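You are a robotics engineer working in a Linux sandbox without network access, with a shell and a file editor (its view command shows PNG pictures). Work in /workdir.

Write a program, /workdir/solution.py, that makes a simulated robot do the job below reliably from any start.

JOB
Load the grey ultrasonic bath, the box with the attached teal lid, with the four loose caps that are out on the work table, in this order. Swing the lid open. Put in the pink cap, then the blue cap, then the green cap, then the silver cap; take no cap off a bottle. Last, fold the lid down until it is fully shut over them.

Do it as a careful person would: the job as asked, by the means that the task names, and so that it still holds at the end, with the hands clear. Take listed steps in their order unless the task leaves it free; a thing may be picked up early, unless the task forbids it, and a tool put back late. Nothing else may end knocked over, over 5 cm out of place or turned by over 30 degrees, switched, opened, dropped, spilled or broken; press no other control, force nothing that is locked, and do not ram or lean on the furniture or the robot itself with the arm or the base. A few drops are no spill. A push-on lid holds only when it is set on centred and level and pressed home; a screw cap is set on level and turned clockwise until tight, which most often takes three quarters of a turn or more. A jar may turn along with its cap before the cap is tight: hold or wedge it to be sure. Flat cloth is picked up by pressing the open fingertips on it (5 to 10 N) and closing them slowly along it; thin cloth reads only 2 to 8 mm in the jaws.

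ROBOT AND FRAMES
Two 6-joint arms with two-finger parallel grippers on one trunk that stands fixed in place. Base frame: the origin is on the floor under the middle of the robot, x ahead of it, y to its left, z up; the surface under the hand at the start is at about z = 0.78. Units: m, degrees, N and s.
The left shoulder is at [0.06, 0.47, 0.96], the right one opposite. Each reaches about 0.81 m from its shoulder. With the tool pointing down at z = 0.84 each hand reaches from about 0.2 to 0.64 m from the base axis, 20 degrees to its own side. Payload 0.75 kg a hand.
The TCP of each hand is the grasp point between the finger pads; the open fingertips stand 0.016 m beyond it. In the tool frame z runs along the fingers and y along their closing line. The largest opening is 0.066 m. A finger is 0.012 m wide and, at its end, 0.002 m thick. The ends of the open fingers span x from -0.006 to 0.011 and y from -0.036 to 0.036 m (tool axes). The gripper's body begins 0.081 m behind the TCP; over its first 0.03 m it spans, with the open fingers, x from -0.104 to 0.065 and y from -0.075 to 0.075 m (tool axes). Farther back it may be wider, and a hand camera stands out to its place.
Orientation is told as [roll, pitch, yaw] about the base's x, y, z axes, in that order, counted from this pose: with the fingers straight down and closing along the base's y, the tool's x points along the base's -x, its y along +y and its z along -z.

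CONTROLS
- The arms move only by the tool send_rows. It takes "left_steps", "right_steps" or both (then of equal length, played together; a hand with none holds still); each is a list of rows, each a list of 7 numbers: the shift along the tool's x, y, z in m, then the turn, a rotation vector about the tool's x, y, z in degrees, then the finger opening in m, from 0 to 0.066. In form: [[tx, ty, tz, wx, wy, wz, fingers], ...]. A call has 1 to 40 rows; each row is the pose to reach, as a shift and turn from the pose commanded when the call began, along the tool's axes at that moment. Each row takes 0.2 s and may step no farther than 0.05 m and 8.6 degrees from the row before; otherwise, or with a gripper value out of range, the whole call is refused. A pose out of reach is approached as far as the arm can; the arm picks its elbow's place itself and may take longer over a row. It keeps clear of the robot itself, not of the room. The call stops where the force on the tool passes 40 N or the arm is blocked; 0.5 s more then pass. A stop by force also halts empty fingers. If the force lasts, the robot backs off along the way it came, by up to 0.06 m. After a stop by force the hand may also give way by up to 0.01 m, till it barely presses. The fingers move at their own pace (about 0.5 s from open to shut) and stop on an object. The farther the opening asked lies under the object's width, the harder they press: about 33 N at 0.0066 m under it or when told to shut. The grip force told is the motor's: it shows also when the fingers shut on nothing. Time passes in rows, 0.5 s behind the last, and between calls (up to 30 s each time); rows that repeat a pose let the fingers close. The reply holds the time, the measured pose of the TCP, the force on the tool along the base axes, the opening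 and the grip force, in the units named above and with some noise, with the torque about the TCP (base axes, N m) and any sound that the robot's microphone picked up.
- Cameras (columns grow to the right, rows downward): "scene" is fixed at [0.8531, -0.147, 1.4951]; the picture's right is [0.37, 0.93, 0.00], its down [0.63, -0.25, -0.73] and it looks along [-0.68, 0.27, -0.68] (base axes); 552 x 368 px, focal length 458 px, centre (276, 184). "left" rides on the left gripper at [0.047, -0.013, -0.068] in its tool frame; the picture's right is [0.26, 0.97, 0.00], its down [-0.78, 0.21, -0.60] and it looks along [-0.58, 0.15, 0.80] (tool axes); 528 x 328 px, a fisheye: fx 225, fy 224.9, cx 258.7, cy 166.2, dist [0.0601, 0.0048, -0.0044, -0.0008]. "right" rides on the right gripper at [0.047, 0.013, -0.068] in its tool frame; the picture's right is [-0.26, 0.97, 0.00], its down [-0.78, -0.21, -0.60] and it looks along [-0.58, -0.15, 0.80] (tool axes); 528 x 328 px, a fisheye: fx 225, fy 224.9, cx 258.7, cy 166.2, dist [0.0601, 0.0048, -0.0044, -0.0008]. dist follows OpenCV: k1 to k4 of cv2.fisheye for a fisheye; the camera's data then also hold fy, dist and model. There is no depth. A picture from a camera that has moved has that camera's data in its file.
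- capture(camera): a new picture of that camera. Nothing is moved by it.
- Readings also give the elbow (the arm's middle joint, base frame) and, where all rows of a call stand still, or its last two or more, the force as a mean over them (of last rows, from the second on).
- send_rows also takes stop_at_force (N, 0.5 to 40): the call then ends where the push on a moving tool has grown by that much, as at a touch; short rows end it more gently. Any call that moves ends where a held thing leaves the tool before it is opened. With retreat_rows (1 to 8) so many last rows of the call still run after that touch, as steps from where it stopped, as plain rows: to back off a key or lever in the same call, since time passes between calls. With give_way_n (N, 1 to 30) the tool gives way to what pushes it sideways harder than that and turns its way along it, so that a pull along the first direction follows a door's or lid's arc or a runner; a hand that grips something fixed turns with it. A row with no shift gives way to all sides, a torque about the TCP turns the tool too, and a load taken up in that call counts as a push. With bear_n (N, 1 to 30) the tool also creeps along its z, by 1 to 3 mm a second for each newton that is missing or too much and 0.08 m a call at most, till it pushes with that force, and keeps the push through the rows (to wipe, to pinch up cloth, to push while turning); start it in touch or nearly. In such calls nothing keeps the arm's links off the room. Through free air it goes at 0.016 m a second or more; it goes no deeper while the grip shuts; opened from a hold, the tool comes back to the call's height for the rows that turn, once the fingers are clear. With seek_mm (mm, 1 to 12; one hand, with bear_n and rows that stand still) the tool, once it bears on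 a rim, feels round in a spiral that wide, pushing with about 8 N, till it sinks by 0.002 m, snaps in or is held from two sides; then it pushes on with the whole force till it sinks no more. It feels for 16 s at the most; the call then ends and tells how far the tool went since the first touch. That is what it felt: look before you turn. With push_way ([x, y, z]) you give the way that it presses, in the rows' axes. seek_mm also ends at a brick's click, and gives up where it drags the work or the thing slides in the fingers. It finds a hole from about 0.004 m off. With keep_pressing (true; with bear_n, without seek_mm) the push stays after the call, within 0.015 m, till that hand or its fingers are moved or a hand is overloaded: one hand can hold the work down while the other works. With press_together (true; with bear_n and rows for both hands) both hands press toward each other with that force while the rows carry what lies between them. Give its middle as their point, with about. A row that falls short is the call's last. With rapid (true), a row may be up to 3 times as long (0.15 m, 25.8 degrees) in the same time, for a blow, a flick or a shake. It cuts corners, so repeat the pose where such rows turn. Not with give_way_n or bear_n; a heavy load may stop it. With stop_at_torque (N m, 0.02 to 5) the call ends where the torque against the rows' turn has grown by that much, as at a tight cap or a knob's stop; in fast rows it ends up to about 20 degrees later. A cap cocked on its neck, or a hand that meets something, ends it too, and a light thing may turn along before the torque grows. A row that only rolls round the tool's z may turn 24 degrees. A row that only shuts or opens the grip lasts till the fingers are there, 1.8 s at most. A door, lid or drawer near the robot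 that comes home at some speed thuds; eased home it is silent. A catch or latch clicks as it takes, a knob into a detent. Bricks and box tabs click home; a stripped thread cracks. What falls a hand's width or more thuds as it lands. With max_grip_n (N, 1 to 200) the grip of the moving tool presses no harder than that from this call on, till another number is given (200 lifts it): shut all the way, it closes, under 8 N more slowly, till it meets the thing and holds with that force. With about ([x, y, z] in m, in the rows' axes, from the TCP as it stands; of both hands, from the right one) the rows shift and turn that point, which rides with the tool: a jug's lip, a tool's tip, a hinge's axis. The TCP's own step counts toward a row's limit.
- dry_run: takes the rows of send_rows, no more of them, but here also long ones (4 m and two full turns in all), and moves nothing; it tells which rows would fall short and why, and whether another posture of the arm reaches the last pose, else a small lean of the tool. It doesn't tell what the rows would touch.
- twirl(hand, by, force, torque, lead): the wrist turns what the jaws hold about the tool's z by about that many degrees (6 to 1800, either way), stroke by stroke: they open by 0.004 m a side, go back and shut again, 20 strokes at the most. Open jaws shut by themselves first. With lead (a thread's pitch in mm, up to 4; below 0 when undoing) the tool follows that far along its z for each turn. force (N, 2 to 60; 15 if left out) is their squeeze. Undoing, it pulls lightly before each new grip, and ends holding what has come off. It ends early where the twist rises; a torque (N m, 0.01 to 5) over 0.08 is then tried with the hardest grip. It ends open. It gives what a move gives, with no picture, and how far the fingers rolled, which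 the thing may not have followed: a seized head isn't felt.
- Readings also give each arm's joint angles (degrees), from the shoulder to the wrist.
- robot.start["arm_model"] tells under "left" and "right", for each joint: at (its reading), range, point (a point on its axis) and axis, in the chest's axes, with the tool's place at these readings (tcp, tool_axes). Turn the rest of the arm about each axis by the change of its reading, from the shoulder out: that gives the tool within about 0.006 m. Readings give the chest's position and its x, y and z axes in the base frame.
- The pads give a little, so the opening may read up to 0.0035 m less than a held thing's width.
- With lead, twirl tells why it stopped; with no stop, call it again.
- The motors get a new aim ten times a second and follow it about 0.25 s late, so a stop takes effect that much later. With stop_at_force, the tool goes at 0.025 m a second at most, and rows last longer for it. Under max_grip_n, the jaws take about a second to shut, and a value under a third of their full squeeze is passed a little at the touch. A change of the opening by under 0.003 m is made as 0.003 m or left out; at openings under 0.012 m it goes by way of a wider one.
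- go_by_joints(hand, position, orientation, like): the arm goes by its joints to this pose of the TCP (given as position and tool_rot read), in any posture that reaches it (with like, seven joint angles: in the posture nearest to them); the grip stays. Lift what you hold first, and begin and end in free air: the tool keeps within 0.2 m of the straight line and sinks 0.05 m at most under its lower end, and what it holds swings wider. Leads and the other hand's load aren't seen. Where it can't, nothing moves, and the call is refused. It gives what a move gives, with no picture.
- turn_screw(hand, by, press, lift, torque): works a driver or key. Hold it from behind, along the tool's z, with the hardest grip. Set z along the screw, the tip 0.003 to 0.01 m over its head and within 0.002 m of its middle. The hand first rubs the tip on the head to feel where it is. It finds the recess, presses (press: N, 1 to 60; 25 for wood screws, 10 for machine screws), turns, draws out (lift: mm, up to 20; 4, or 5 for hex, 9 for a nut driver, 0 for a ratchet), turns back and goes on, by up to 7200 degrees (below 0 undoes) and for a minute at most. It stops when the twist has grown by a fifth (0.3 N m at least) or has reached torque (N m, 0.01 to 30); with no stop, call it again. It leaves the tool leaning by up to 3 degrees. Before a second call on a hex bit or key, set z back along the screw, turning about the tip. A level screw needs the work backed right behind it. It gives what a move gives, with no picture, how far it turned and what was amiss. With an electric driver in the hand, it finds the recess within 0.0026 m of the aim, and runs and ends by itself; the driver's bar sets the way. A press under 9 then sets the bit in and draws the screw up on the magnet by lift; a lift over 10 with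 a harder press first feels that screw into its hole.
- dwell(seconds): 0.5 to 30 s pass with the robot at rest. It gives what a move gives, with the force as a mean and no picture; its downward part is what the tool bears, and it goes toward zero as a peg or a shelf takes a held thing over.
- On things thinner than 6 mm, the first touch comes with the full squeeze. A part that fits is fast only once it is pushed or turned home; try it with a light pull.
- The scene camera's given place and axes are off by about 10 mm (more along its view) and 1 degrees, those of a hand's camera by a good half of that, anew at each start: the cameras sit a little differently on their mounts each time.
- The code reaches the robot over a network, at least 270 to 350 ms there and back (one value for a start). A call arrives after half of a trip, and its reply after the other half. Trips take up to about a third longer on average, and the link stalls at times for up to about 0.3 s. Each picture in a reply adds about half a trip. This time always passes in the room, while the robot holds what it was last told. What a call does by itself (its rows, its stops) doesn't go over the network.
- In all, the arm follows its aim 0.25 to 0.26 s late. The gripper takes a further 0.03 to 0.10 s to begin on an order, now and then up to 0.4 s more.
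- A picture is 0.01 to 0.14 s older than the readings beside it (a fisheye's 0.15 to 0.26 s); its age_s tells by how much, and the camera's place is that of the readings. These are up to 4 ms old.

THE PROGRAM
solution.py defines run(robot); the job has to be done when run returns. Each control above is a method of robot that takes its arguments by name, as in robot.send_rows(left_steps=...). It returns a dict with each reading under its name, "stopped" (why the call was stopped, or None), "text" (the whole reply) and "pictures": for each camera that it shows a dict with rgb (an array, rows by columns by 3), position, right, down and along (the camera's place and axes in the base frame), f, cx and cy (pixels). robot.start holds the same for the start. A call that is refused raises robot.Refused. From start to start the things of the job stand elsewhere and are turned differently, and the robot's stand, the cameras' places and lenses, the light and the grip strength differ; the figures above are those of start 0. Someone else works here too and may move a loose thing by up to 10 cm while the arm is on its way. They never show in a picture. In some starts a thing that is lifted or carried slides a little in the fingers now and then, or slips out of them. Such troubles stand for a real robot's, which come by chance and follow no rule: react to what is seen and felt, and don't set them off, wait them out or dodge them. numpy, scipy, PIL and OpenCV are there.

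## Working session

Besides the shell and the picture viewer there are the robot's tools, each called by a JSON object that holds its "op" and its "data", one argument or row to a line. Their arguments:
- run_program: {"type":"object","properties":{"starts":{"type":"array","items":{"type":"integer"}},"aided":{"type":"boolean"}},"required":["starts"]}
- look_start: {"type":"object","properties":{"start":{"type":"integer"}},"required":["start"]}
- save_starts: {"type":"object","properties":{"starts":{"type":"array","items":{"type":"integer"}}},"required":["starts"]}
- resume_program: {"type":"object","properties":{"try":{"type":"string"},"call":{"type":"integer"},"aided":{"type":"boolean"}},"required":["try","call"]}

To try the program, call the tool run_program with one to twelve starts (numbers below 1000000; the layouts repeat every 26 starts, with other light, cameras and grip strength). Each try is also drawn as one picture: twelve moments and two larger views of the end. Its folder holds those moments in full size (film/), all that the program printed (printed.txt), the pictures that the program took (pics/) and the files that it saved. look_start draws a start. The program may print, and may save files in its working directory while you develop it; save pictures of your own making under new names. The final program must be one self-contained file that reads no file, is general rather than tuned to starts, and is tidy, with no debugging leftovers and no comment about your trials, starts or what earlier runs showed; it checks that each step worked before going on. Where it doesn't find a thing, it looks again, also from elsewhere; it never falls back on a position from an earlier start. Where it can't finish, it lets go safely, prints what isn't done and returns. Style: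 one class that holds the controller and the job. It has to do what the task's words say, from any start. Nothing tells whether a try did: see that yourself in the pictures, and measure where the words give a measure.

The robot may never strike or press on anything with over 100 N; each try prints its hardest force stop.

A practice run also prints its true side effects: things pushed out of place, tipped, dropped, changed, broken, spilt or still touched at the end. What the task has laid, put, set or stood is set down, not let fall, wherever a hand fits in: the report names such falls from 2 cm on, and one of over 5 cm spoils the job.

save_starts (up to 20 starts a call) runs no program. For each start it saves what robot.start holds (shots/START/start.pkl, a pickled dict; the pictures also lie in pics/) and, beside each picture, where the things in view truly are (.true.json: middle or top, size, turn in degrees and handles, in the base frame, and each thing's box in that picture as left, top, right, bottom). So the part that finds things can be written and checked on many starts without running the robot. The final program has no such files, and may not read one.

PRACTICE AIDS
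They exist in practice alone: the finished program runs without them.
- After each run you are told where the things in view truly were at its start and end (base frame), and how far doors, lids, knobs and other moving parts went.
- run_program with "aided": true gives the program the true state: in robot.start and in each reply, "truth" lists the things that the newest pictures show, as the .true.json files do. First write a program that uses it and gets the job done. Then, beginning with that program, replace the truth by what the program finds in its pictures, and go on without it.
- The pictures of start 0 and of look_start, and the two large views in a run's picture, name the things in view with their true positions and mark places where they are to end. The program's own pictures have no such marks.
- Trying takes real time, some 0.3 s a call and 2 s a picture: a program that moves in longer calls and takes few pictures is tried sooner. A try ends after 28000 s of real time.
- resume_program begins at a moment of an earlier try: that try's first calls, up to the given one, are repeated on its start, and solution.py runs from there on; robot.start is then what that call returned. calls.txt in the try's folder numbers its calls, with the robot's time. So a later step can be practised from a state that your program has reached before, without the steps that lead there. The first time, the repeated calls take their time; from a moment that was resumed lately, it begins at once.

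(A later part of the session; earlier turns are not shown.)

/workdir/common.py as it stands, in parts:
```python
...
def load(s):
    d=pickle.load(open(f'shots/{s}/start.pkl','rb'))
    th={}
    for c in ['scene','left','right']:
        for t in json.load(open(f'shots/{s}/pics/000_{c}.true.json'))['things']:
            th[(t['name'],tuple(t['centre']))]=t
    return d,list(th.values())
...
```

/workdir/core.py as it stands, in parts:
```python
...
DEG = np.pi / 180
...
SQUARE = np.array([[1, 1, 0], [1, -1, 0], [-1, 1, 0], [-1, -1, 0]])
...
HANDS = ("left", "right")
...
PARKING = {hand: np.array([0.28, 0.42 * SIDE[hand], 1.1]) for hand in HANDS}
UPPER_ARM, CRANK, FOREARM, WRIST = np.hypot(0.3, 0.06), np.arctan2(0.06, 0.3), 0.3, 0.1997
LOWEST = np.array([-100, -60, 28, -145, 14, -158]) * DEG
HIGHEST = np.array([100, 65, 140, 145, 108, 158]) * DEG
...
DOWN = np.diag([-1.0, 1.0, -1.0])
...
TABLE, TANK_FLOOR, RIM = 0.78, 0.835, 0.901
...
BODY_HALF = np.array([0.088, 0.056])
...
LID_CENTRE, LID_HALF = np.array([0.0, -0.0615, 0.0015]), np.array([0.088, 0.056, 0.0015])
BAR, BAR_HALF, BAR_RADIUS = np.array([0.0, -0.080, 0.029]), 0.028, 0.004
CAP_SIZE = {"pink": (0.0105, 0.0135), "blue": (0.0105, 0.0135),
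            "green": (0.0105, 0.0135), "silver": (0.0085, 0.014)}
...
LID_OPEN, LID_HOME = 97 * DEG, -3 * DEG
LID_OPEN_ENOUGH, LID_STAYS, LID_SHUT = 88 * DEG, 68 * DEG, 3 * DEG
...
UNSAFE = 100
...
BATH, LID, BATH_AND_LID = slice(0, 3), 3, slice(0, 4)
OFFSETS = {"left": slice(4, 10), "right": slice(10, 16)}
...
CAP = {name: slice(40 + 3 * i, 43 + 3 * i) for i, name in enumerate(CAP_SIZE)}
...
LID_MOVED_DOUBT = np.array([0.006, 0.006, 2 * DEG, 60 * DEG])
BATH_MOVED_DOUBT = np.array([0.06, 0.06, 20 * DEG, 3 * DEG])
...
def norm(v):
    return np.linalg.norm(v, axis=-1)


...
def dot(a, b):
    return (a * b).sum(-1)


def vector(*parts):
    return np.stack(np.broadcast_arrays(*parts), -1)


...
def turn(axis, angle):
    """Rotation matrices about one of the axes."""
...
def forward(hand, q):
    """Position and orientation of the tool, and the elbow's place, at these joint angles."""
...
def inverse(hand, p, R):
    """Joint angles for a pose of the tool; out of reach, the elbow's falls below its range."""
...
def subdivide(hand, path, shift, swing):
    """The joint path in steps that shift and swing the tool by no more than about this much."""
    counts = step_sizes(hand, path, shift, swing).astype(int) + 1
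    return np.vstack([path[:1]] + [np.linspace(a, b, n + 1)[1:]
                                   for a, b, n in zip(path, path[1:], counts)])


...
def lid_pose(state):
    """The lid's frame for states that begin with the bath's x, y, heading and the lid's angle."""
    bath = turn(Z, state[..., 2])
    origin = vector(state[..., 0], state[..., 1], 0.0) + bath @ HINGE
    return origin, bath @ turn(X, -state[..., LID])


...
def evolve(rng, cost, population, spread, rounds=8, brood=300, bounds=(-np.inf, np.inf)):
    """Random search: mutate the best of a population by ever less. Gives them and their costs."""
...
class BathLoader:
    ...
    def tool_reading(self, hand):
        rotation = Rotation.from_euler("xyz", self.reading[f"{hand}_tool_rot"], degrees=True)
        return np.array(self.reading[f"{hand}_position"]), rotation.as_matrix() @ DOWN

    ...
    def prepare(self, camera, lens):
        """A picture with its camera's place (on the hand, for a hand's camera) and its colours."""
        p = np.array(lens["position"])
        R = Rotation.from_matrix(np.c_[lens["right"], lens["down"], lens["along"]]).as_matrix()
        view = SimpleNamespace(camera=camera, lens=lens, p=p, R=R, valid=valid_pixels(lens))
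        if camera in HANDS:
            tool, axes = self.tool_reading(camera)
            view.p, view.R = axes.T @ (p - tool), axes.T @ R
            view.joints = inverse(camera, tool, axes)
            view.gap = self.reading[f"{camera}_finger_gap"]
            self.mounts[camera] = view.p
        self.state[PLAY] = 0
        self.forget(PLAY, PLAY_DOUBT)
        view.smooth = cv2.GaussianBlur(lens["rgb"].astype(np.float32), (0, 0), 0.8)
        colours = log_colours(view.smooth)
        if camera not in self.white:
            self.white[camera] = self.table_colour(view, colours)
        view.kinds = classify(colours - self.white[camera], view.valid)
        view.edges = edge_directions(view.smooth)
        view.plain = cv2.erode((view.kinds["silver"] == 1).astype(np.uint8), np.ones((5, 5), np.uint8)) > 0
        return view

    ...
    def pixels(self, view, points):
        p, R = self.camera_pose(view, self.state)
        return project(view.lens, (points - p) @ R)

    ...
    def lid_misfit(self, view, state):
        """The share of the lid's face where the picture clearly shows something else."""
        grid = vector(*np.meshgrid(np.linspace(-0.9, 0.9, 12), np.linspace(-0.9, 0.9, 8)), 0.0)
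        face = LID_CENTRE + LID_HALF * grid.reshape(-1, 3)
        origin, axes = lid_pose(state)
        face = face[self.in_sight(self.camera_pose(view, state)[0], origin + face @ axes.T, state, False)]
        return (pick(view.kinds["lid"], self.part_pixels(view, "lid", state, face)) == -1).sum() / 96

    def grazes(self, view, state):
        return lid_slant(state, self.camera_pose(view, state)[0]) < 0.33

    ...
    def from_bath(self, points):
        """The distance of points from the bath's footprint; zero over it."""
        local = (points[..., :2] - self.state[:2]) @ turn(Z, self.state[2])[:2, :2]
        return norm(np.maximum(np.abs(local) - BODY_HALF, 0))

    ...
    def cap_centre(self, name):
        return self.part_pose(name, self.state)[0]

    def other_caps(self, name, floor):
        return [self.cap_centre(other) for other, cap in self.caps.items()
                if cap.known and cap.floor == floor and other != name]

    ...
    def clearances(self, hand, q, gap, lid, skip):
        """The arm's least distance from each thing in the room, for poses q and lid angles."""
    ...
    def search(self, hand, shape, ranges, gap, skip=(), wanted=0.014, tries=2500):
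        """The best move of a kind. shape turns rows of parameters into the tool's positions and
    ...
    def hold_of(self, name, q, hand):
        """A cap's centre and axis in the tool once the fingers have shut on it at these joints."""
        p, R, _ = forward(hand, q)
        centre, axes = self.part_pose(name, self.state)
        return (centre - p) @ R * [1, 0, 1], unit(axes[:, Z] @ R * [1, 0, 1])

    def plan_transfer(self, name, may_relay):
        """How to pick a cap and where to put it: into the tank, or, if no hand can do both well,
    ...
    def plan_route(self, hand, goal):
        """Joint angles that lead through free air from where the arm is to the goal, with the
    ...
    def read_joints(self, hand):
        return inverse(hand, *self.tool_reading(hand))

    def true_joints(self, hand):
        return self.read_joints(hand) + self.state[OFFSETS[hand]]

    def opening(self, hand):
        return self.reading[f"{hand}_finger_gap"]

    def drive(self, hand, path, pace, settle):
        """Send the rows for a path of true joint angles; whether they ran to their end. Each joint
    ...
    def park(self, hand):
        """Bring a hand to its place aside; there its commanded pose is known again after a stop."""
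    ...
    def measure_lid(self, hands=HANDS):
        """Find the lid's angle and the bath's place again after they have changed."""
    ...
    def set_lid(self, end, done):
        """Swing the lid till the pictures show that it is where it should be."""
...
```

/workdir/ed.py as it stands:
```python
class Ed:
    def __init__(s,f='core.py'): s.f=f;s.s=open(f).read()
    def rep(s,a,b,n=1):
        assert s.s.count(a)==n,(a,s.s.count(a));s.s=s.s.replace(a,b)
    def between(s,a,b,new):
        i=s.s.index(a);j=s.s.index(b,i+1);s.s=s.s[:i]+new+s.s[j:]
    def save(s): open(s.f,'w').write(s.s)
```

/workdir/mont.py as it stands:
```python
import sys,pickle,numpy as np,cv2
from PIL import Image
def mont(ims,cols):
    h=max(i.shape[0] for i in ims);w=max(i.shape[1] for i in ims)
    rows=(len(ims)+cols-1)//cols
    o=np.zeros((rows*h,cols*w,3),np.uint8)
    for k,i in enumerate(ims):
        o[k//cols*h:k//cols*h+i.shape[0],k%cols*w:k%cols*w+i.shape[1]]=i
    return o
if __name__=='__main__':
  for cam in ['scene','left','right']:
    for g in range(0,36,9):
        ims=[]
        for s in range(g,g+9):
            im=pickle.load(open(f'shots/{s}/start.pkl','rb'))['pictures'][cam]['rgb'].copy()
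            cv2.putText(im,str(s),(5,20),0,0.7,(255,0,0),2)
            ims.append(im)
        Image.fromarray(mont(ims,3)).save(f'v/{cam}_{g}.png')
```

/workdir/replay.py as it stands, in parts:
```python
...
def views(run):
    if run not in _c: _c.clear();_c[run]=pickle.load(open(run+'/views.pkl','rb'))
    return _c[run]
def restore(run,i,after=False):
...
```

View /workdir/v/a.png

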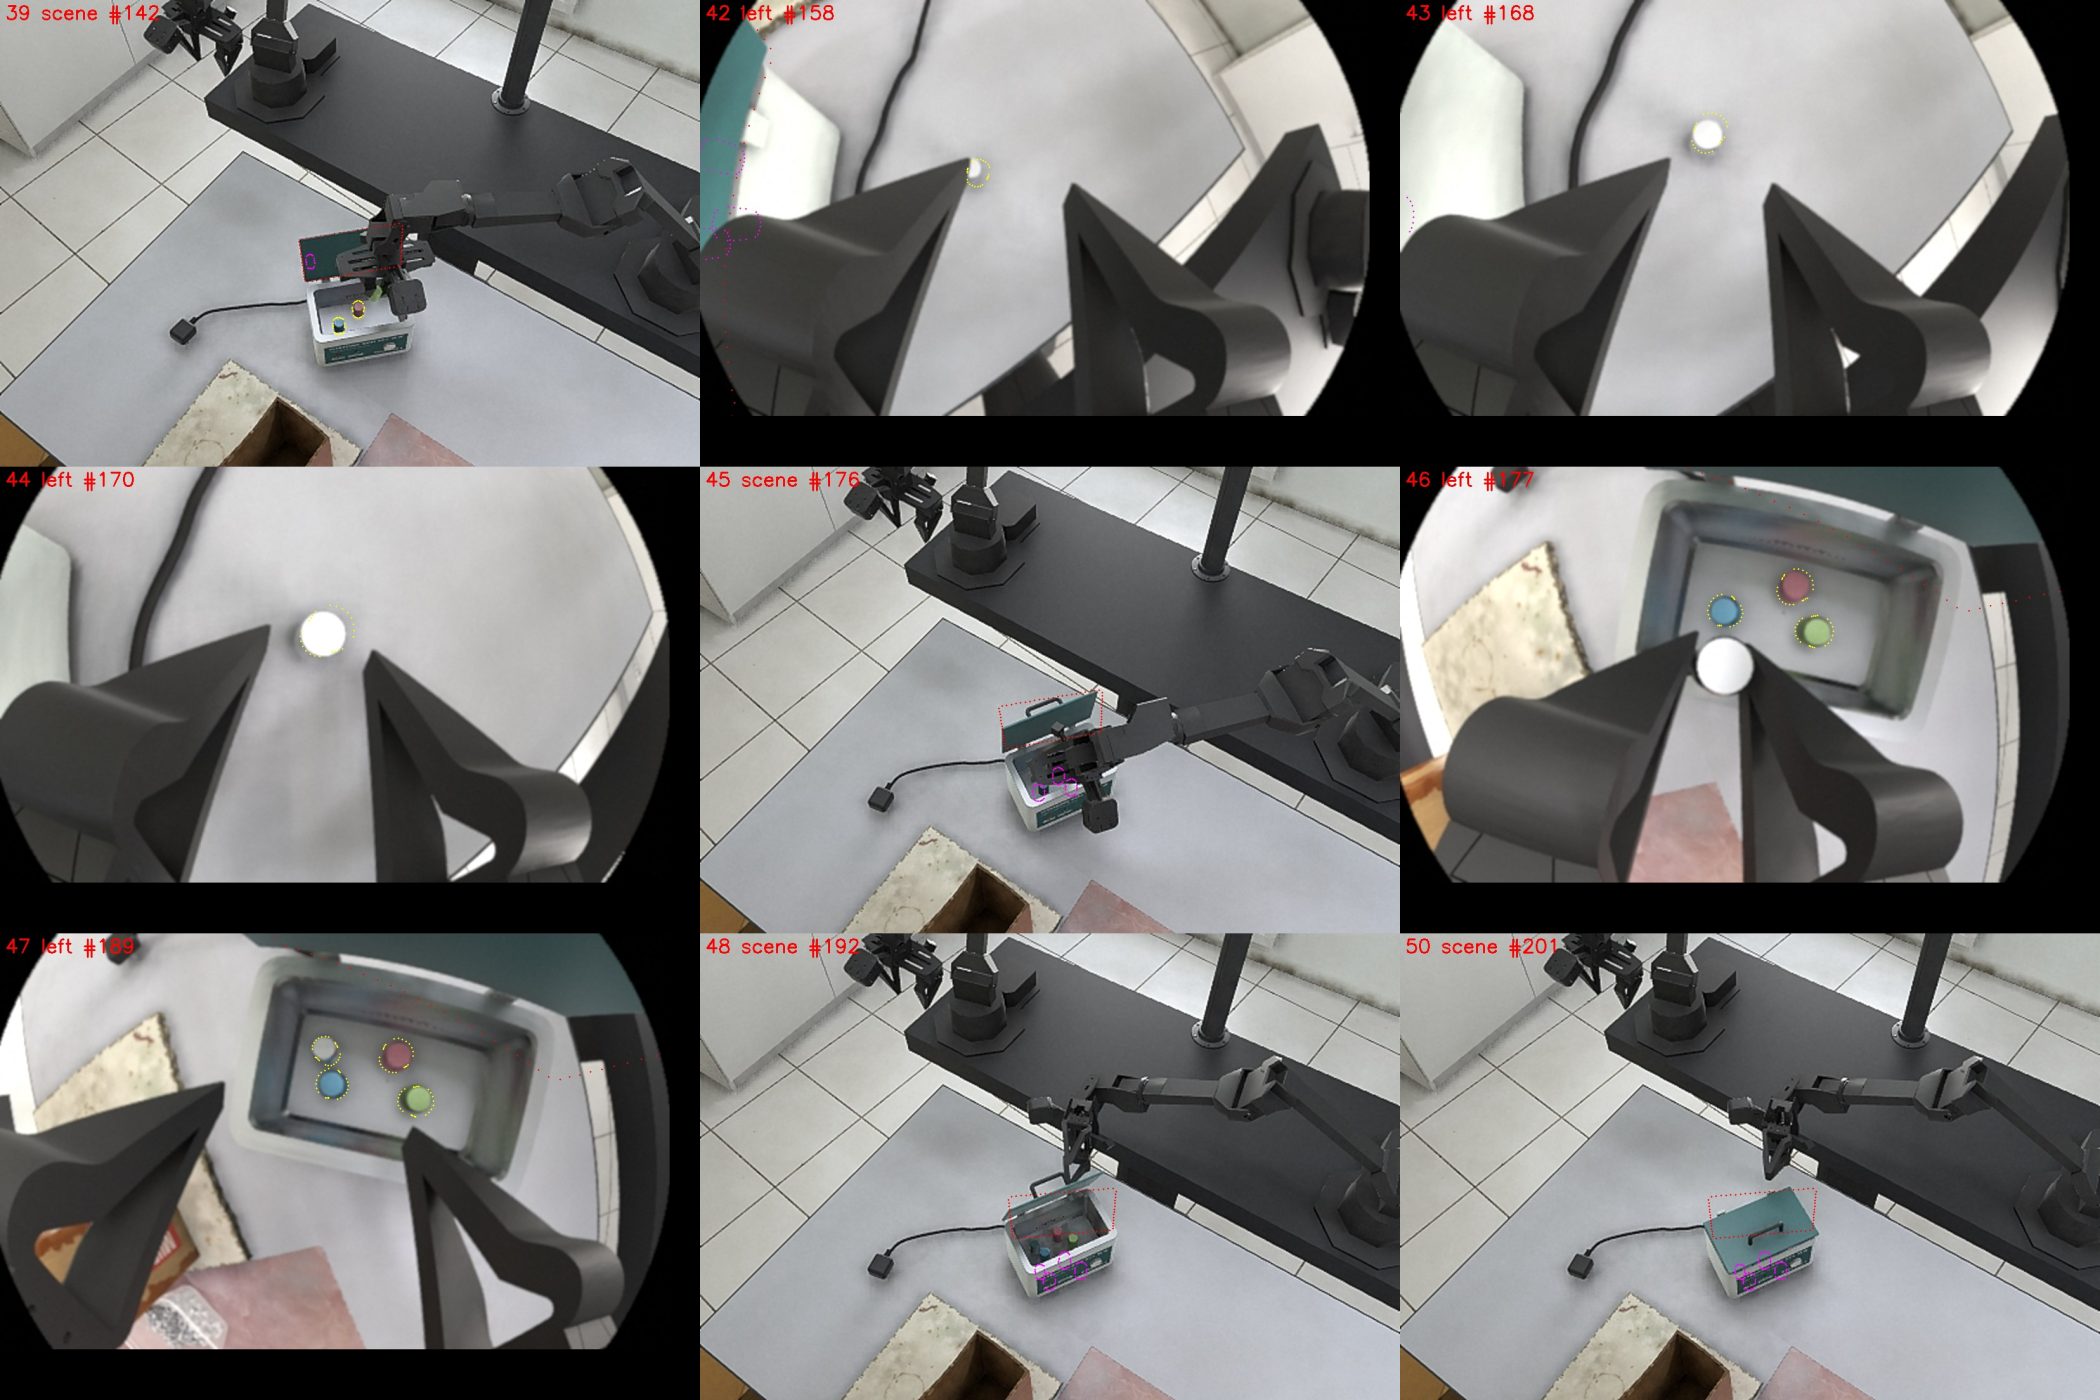

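View /workdir/runs/018_start39/film.png

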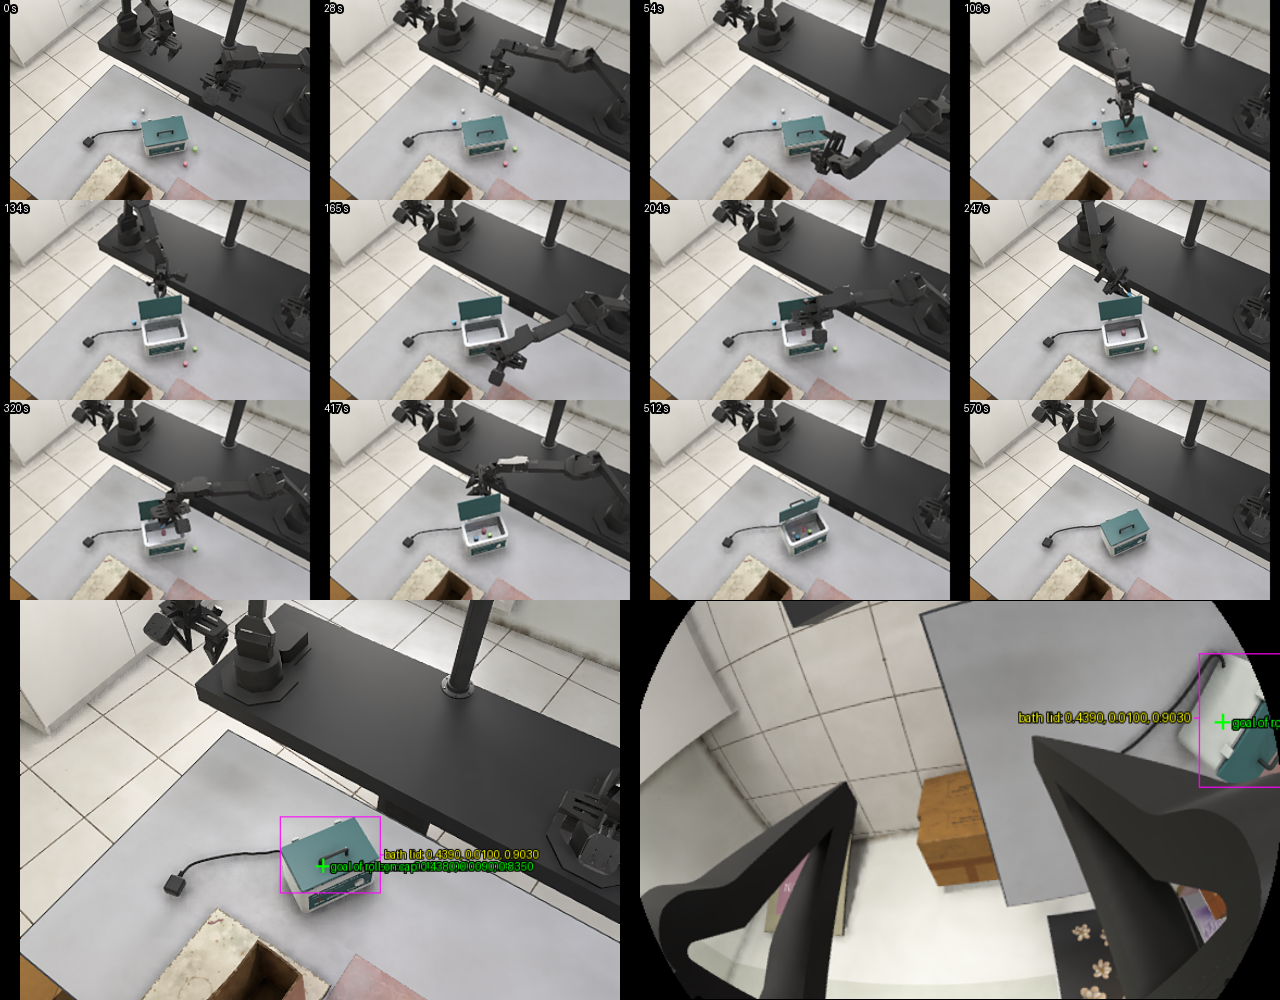

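```bash
cd /workdir && cat > clr.py <<'E'
# clearance by the model along the commanded rows of calls a..b
from replay import *
run,i,a,b=sys.argv[1],*map(int,sys.argv[2:5])
L,v=restore(run,i,True);R=pickle.load(open(run+'/replies.pkl','rb'))
names='table clutter robot walls button hinges lid posts bar'.split()
prev=None
for n,name,k,r in R:
    if name=='capture': continue
    if a<=n<=b and name=='send_rows':
        h=next(iter(k))[:-6];L.reading=prev;p,A=L.tool_reading(h);rows=np.array(k[h+'_steps'])
        q=inverse(h,p+rows[:,:3]@A.T,A@Rotation.from_rotvec(rows[:,3:6],degrees=True).as_matrix())
        L.reading=r;q=np.vstack([q,L.read_joints(h)])+L.state[OFFSETS[h]]
        c=L.clearances(h,q,0.03,np.array(L.state[LID]),())[:,:9]
        j=np.unravel_index(c[:-1].argmin(),c[:-1].shape);pp,RR,el=forward(h,q[-1])
        print(n,h,len(rows),'min',names[j[1]],round(c[:-1].min(),3),'row',j[0],'| end',names[c[-1].argmin()],round(c[-1].min(),3),'lid',round(c[-1,6],3),'bar',round(c[-1,8],3),'wrist',pp-WRIST*RR[:,2],'elbow',el,r['stopped'] and 'STOP')
    if 't' in r: prev=r
E
python3 clr.py runs/018_start39 41 155 175; python3 - <<'E'
from replay import *
ims=[]
for i in(42,43,44):
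    L,v=restore('runs/018_start39',i,True);im=cv2.resize(v.lens['rgb'],None,fx=1.3,fy=1.3)
    t=np.linspace(-1,1,40)
    for z in(TABLE,RIM):
        P=np.vstack([vector(t*BODY_HALF[0],s*BODY_HALF[1],z) for s in(1,-1)]+[vector(s*BODY_HALF[0],t*BODY_HALF[1],z) for s in(1,-1)])@turn(Z,L.state[2]).T+np.r_[L.state[:2],0]
        for u in L.pixels(v,P): cv2.circle(im,tuple((u*1.3).astype(int)),1,(255,0,0),-1)
    ims.append(im)
L,v=restore('runs/018_start39',41,True);o,A=lid_pose(L.state);print(o+(LID_CENTRE+LID_HALF*SQUARE)@A.T,o+A@BAR)
cv2.imwrite('v/a.png',mont(ims,3)[...,::-1])
E
ls runs/018_start39/film
```

```text
155 left 32 min robot 0.145 row 9 | end robot 0.354 lid 0.584 bar 0.657 wrist [0.08  0.4   1.534] elbow [0.045 0.521 1.261] None
156 left 32 min bar -0.01 row 28 | end bar 0.003 lid 0.024 bar 0.003 wrist [ 0.246 -0.029  1.083] elbow [0.144 0.245 1.15 ] STOP
157 left 8 min bar -0.015 row 3 | end bar 0.002 lid 0.022 bar 0.002 wrist [ 0.25  -0.03   1.085] elbow [0.146 0.244 1.148] None
159 left 12 min bar -0.006 row 2 | end bar 0.003 lid 0.024 bar 0.003 wrist [ 0.248 -0.031  1.085] elbow [0.145 0.244 1.148] STOP
160 left 18 min bar -0.01 row 4 | end bar 0.006 lid 0.031 bar 0.006 wrist [ 0.246 -0.034  1.08 ] elbow [0.145 0.241 1.144] STOP
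161 left 28 min bar -0.01 row 8 | end bar 0.008 lid 0.037 bar 0.008 wrist [ 0.248 -0.042  1.073] elbow [0.147 0.234 1.134] STOP
162 left 5 min bar -0.003 row 1 | end bar -0.001 lid 0.027 bar -0.001 wrist [ 0.25  -0.033  1.074] elbow [0.147 0.241 1.143] None
163 left 28 min lid 0.023 row 0 | end lid 0.299 lid 0.299 bar 0.362 wrist [0.171 0.269 1.384] elbow [0.039 0.509 1.263] None
164 left 27 min table 0.055 row 13 | end robot 0.177 lid 0.35 bar 0.421 wrist [0.268 0.412 1.286] elbow [-0.02   0.492  1.255] None
166 left 25 min robot 0.198 row 0 | end robot 0.349 lid 0.401 bar 0.463 wrist [0.164 0.289 1.452] elbow [0.047 0.492 1.265] None
167 left 24 min bar -0.001 row 21 | end bar 0.012 lid 0.021 bar 0.012 wrist [ 0.263 -0.034  1.031] elbow [0.157 0.23  1.124] None
169 left 8 min bar 0.018 row 0 | end hinges 0.017 lid 0.025 bar 0.03 wrist [ 0.282 -0.047  0.982] elbow [0.17  0.212 1.083] None
171 left 6 min table 0.01 row 2 | end table 0.009 lid 0.035 bar 0.033 wrist [ 0.288 -0.057  0.964] elbow [0.175 0.204 1.059] None
172 left 2 min table 0.009 row 0 | end table 0.01 lid 0.035 bar 0.033 wrist [ 0.288 -0.057  0.964] elbow [0.175 0.204 1.059] None
173 left 6 min bar -0.007 row 4 | end lid 0.015 lid 0.015 bar 0.016 wrist [ 0.268 -0.03   1.026] elbow [0.159 0.232 1.125] None
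174 left 38 min bar 0.001 row 1 | end lid 0.05 lid 0.05 bar 0.077 wrist [0.315 0.017 1.209] elbow [0.169 0.276 1.17 ] None
175 left 38 min lid 0.014 row 6 | end walls 0.041 lid 0.069 bar 0.1 wrist [0.48  0.117 1.138] elbow [0.251 0.31  1.138] None
[[ 0.338  0.039  0.906]
 [ 0.326  0.027  1.017]
 [ 0.463 -0.085  0.906]
 [ 0.451 -0.097  1.017]] [ 0.373 -0.051  0.976]
00_0s.png
01_28s.png
02_54s.png
03_106s.png
04_134s.png
05_165s.png
06_204s.png
07_247s.png
08_320s.png
09_417s.png
10_512s.png
11_570s.png
```

View /workdir/v/a.png

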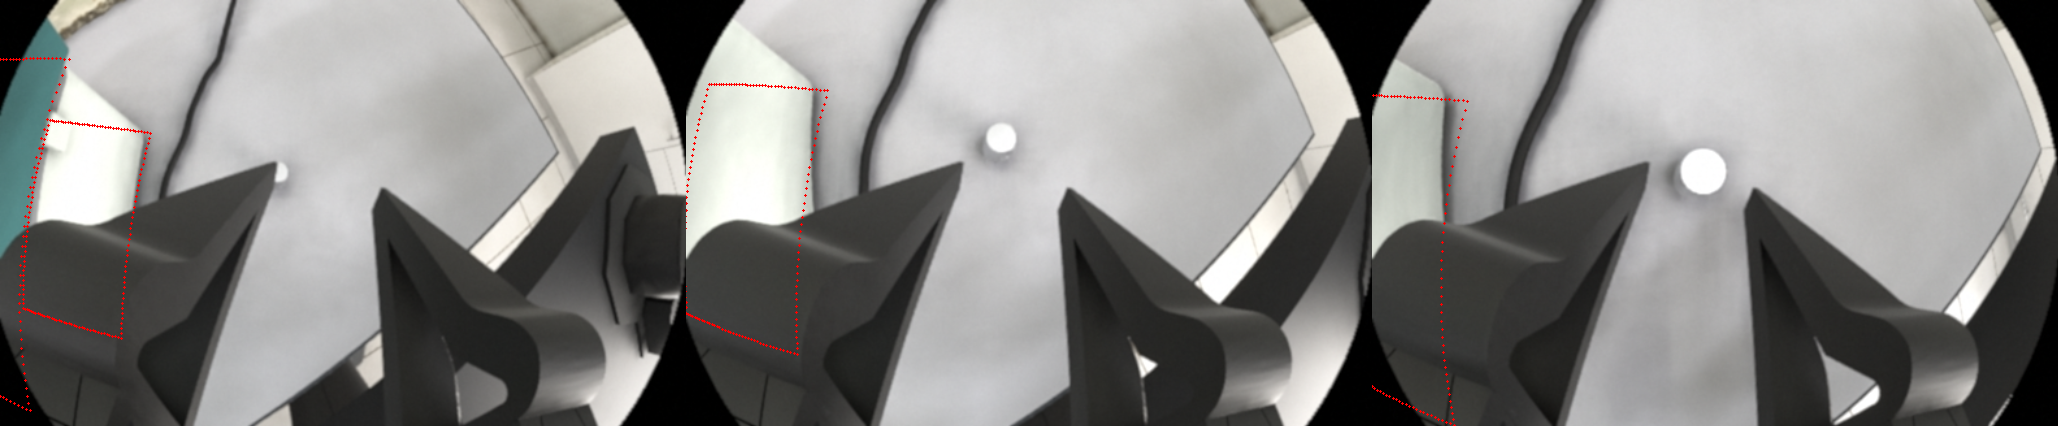

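```bash
cd /workdir && python3 - <<'E'
import pickle,glob,numpy as np
from core import *
rows=[]
for run in sorted(glob.glob('runs/01[4-8]_*')):
    try: R=pickle.load(open(run+'/replies.pkl','rb'))
    except Exception: continue
    for n,name,k,r in R:
        if name=='send_rows':
            h=next(iter(k))[:-6];q=r[h+'_joint angles'];F=np.linalg.norm(r[h+'_contact_force'])
            if r['stopped'] and 'force' in r['stopped']: print(run,n,h,q,r[h+'_position'],round(F),r['stopped'][:22])
            elif not r['stopped']: rows.append((q[3],F))
rows=np.array(rows)
for a in range(25,100,5):
    s=rows[(rows[:,0]>=a)&(rows[:,0]<a+5),1]
    if len(s): print(a,len(s),np.percentile(s,[50,90,99,100]).round())
E
```

```text
runs/014_start24 204 right [47.3, 52.6, 0.0, 35.9, -1.7, 52.0, 124.8] [0.5391, 0.0425, 0.9487] 19 stopped in row 3 (righ
runs/016_start16 127 right [71.6, 54.5, 0.0, 35.0, -4.5, 81.2, -47.2] [0.2673, 0.1049, 0.892] 4 stopped in row 5 (righ
runs/016_start16 128 right [72.3, 52.0, 0.0, 36.0, -3.9, 78.5, -49.5] [0.2609, 0.1163, 0.9147] 27 stopped in row 6 (righ
runs/016_start16 129 right [73.2, 50.8, 0.0, 36.4, -2.9, 76.1, -51.8] [0.2508, 0.1276, 0.9271] 10 stopped in row 7 (righ
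runs/016_start77777 126 left [68.0, 49.8, 0.0, 31.0, 1.1, 36.0, -83.1] [0.336, -0.2186, 1.0661] 27 stopped in row 37 (lef
runs/016_start77777 127 left [66.7, 47.4, 0.0, 32.3, 1.6, 35.6, -78.6] [0.3482, -0.2082, 1.0879] 10 stopped in row 7 (left
runs/016_start77777 128 left [66.1, 46.6, 0.0, 33.5, 1.4, 35.8, -75.1] [0.3543, -0.2025, 1.0867] 27 stopped in row 13 (lef
runs/017_start34 88 right [56.7, 31.5, 0.0, 68.7, -4.6, 81.7, -57.3] [0.3454, -0.0637, 0.9323] 4 stopped in row 4 (righ
runs/017_start34 89 right [56.5, 31.0, 0.0, 69.9, -5.5, 80.6, -56.5] [0.3493, -0.0679, 0.9312] 5 stopped in row 7 (righ
runs/017_start34 90 right [56.6, 31.3, 0.0, 69.3, -5.1, 81.0, -57.1] [0.3478, -0.0652, 0.9313] 5 stopped in row 10 (rig
runs/017_start34 94 right [58.7, 31.8, 0.0, 56.1, -9.7, 102.1, -55.1] [0.3341, -0.082, 1.0] 21 stopped in row 25 (rig
runs/017_start34 95 right [57.9, 32.3, 0.0, 54.9, -10.6, 102.3, -56.5] [0.3437, -0.0846, 1.0027] 16 stopped in row 5 (righ
runs/018_start39 156 left [68.7, 41.0, 0.0, 61.7, -18.8, 37.3, -148.7] [0.3371, -0.135, 0.934] 3 stopped in row 32 (lef
runs/018_start39 159 left [68.6, 41.5, 0.0, 60.4, -17.2, 38.4, -149.4] [0.3368, -0.1364, 0.9344] 10 stopped in row 3 (left
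runs/018_start39 160 left [69.0, 42.4, 0.0, 59.7, -16.9, 36.8, -150.3] [0.3336, -0.1445, 0.9327] 15 stopped in row 11 (lef
runs/018_start39 161 left [69.1, 44.7, 0.0, 57.1, -16.9, 37.2, -150.7] [0.335, -0.152, 0.9249] 23 stopped in row 20 (lef
25 1 [5. 5. 5. 5.]
30 20 [11. 32. 37. 38.]
35 140 [18. 34. 37. 39.]
40 618 [17. 30. 35. 37.]
45 904 [19. 30. 33. 36.]
50 443 [12. 28. 31. 35.]
55 321 [10. 26. 28. 29.]
60 245 [11. 25. 30. 36.]
65 278 [11. 23. 26. 30.]
70 240 [10. 21. 24. 29.]
75 254 [14. 20. 23. 24.]
80 248 [14. 19. 21. 23.]
85 244 [14. 19. 22. 24.]
90 234 [14. 18. 21. 27.]
95 246 [12. 17. 20. 24.]
```

```bash
cd /workdir && cp core.py old/core_v4.py && python3 - <<'E'
from ed import Ed
e=Ed()
e.between('''        ends = forward(hand, np.array([start, goal]))[0][:, Z]''','''    # ------------------------------------------------------------------------ moving''','''        times = 1.5 - 1.5 * np.cos(np.linspace(0, np.pi, 40))
        blend = np.maximum(1 - np.abs(times[:, None] - np.arange(4)), 0)

        def corners(rows):
            return np.linspace(start, goal, 4) + np.pad(rows.reshape(-1, 2, 6), ((0, 0), (1, 1), (0, 0)))

        def cost(rows):
            path = blend @ corners(rows)
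            p, R, _ = forward(hand, path)
            steps = norm(np.diff(p, axis=1)) + 0.1 * norm(np.diff(R, axis=1)).max(-1)
            free = self.clearances(hand, path, self.opening(hand), np.array(self.state[LID]), ())
            at_ends = free[0, [0, -1]].min(0)
            swept = (free[:, 1:] + free[:, :-1] - steps[..., None]).min(1) / 2
            grazing = np.maximum(np.minimum(at_ends - 0.005, 0.004) - swept, 0).sum(1)
            closing_in = np.maximum(np.minimum(at_ends, 0.03) - free.min(1), 0) / 0.006
            crowding = np.maximum(0.04 - free[:, 1:], 0) / 0.01
            read = corners(rows)[:, 1:3] - self.state[OFFSETS[hand]]
            beyond = np.maximum(np.maximum(LOWEST - read, read - HIGHEST), 0).sum((1, 2))
            stretch = (np.maximum(50 * DEG - read[..., 2], 0) / (8 * DEG)) ** 2
            height = np.maximum(p[..., Z].max(1) - max(0.99, *p[0, [0, -1], Z]), 0) / 0.05
            return (dot(closing_in, closing_in) + 10 * dot(dot(crowding, crowding), steps) + norm(rows)
                    + stretch.mean(1) + (1 if self.held else 0.2) * height
                    + 1000 * (beyond + grazing) + UNSAFE * (grazing > 0))

        straight = np.zeros((1, 12))
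        if cost(straight)[0] < 1.5:
            return goal[None]
        spread = np.tile([10, 14, 14, 20, 15, 30], 2) * DEG
        for tries in (100, 300, 600):
            detours = self.rng.normal(size=(tries, 12)) * spread * self.rng.uniform(0, 1.5, (tries, 1))
            best, worst = evolve(self.rng, cost, np.vstack([straight, detours]), spread / 2, 6, tries // 2)
            if worst < tries / 10:
                break
        if worst >= UNSAFE:
            raise RuntimeError(f"no free way for the {hand} arm")
        return corners(best[None])[0, 1:]

''')
e.rep('''            for failed in self.failed_picks:
                extra += 6 * np.exp(2 * ((R * failed).sum((1, 2)) - 3))
''','''            for failed in self.failed_picks:
                extra += 6 * np.exp(2 * ((R * failed).sum((1, 2)) - 3))
            farther_out = inverse(hand, p[:, :1] + [[0.04], [0.08]] * away[:, None], R[:, None])
            room = self.clearances(hand, farther_out, gap, np.array(self.state[LID]), ()).min((1, 2))
            extra += (np.maximum(0.035 - room, 0) / 0.008) ** 2
''')
e.rep('''return self.search(hand, shape, ranges, gap, (name, "floor"))''','''return self.search(hand, shape, ranges, gap, (name, "floor"), wanted=0.018)''')
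e.between('''        """Go along a path; whether the arm got there.''','''            nearest = norm(path''','''        """Go along a path; whether the arm got there. The friction of a nearly straight arm can set
        off the force stop; it then goes on more slowly. Any other force may have moved the bath."""
        for _ in range(3):
            path = subdivide(hand, np.vstack([self.true_joints(hand), path]), 0.01, 2 * DEG)[1:]
            if self.drive(hand, path, pace, settle):
                return True
            if "force" not in self.reading["stopped"]:
                break
            if self.read_joints(hand)[2] > 45 * DEG:
                self.lid_gone = True
                break
''')
e.rep('''        if self.grazes(view, self.state) or self.lid_misfit(view, self.state) < 0.3:
            return False
''','''        if view.camera in HANDS and (self.grazes(view, self.state) or self.lid_misfit(view, self.state) < 0.3):
            return False
''')
e.rep("for doubt in (LID_MOVED_DOUBT, BATH_MOVED_DOUBT):","for doubt in (LID_MOVED_DOUBT, BATH_MOVED_DOUBT, np.maximum(LID_MOVED_DOUBT, BATH_MOVED_DOUBT)):")
e.rep('''            self.set_lid(LID_OPEN, lambda angle: angle > LID_STAYS)
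''','''            if self.lid_gone:
                self.measure_lid()
            self.set_lid(LID_OPEN, lambda angle: angle > LID_STAYS)
''')
e.save()
E
cat > simplan.py <<'E'
# offline: plan all transfers and routes from recorded states after the lid was opened; check the routes finely
from replay import *
import time
names='table clutter robot walls button hinges lid posts bar'.split()
def put_at(L,h,q):
    p,R,_=forward(h,q-L.state[OFFSETS[h]]);L.reading=dict(L.reading)
    L.reading[h+'_position']=p;L.reading[h+'_tool_rot']=Rotation.from_matrix(R@DOWN).as_euler('xyz',degrees=True)
def route(L,h,a,b,gap):
    put_at(L,h,a);L.reading[h+'_finger_gap']=gap;t=time.time()
    try: r=L.plan_route(h,b)
    except RuntimeError: return 'NOWAY!!'
    t=time.time()-t;q=subdivide(h,np.vstack([a,r]),0.004,DEG);c=L.clearances(h,q,gap,np.array(L.state[LID]),()).min(1);p=forward(h,q)[0]
    e=min(c[0],c[-1])
    return f"{c.min()*1000:.0f}/{e*1000:.0f} z{p[:,2].max():.2f} {t:.1f}s"+('!!' if c.min()<min(e-0.003,0.012) else '')
shift=float(sys.argv[1]);rng=np.random.default_rng(int(sys.argv[2]))
for run in sys.argv[3:]:
    V=views(run);i=next(i for i,d in enumerate(V) if 'after' in d and d['after'][3]>1.5 and d['camera']!='scene')
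    L,v=restore(run,i,True);park={h:inverse(h,PARKING[h],DOWN)+L.state[OFFSETS[h]] for h in HANDS};print(run,L.state[:3])
    for name in CAP_SIZE:
        if not L.caps[name].known: print('  unknown',name);continue
        for _ in range(100):
            if not shift: break
            a=rng.uniform(0,6.3);c=L.cap_centre(name)+shift*np.sqrt(rng.uniform())*np.array([np.cos(a),np.sin(a),0])
            if L.from_bath(c)>0.025 and all(norm(c-o)>0.035 for o in L.other_caps(name,TABLE)): L.state[CAP[name]][:2]=c[:2];break
        for k in range(3):
            t=time.time();plan=L.plan_transfer(name,True);t=time.time()-t
            if plan is None: print('  ',name,'NO PLAN!!',L.cap_centre(name),L.from_bath(L.cap_centre(name)));break
            take,put=plan;h=take.hand;hold=L.hold_of(name,take.path[-1],h)
            r1=route(L,h,park[h],take.path[0],take.gap);L.caps[name].known=False;L.held=(h,name)
            r2=route(L,h,take.path[0],put.path[0],0.02);L.held=None
            p,R,_=forward(h,put.path[-1]);L.state[CAP[name]][:2]=(p+R@hold[0])[:2];L.caps[name].known=True;L.caps[name].floor=put.floor
            r3=route(L,h,put.path[0],park[h],0.066)
            print(f'   {name:6s} {h:5s} pick {take.cost:4.1f} put {put.cost:4.1f} {"tank " if put.floor>TABLE else "RELAY"} {t:.1f}s | {r1} | {r2} | {r3}',flush=True)
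            if put.floor>TABLE: break
E
ls -d runs/01[456]_* | tr '\n' ' '; time python3 simplan.py 0 0 runs/018_start39 runs/016_start77777 runs/016_start16
```

```text
runs/014_start12 runs/014_start2 runs/014_start24 runs/014_start3 runs/015_start1 runs/015_start10 runs/015_start11 runs/015_start13 runs/015_start14 runs/015_start15 runs/015_start4 runs/015_start5 runs/015_start6 runs/015_start7 runs/015_start8 runs/015_start9 runs/016_start1040 runs/016_start16 runs/016_start17 runs/016_start18 runs/016_start19 runs/016_start20 runs/016_start21 runs/016_start22 runs/016_start23 runs/016_start25 runs/016_start5033 runs/016_start77777 runs/018_start39 [0.444 0.019 2.359]
   pink   left  pick  0.1 put  2.4 tank  3.0s | 54/54 z1.10 0.0s | 50/50 z0.97 0.5s | 46/46 z1.10 0.0s
   blue   right pick  1.0 put  0.4 RELAY 5.3s | 52/52 z1.10 0.0s | 33/33 z0.91 0.0s | 27/27 z1.10 0.0s
   blue   left  pick  9.0 put  3.5 tank  3.8s | 16/16 z1.24 0.5s | 16/16 z1.08 0.5s | 48/48 z1.10 0.0s
   green  left  pick  0.8 put  7.8 tank  3.1s | 48/48 z1.10 0.0s | 35/35 z0.99 0.5s | 35/35 z1.10 0.0s
   silver right pick  0.1 put 18.9 tank  5.5s | 24/24 z1.10 0.0s | 9/9 z1.12 0.4s | 9/9 z1.13 0.5s
runs/016_start77777 [ 0.42   0.049 -3.025]
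   pink   left  pick  0.2 put  1.7 tank  3.2s | 41/41 z1.10 0.0s | 45/45 z0.98 0.4s | 48/48 z1.10 0.0s
   blue   right pick  0.9 put  4.1 RELAY 5.4s | 52/52 z1.10 0.0s | 31/31 z0.91 0.4s | 23/23 z1.10 0.0s
   blue   left  pick  9.5 put  5.0 tank  5.5s | 18/18 z1.10 0.4s | 18/18 z1.03 0.4s | 49/49 z1.10 0.0s
   green  left  pick  0.8 put  8.2 tank  2.9s | 41/41 z1.10 0.0s | 35/35 z0.98 0.4s | 35/35 z1.11 0.0s
   silver right pick  0.1 put 17.8 tank  3.3s | 45/45 z1.10 0.0s | 16/16 z1.08 0.4s | 16/16 z1.21 0.4s
runs/016_start16 [ 0.399 -0.031 -0.147]
   pink   left  pick  1.6 put 10.9 tank  5.2s | 32/32 z1.10 0.0s | 32/32 z1.09 0.4s | 35/35 z1.11 0.4s
   blue   right pick  0.1 put  1.3 tank  3.2s | 54/54 z1.10 0.0s | 40/48 z0.97 0.5s | 48/48 z1.10 0.0s
   green  left  pick  0.2 put 11.5 tank  3.5s | 22/22 z1.10 0.0s | 20/20 z1.08 0.5s | 20/20 z1.13 0.5s
   silver right pick  0.1 put  3.3 tank  3.2s | 49/49 z1.10 0.0s | 40/49 z0.97 0.4s | 52/52 z1.10 0.0s
real	1m5.532s
user	1m1.423s
sys	0m2.201s
```

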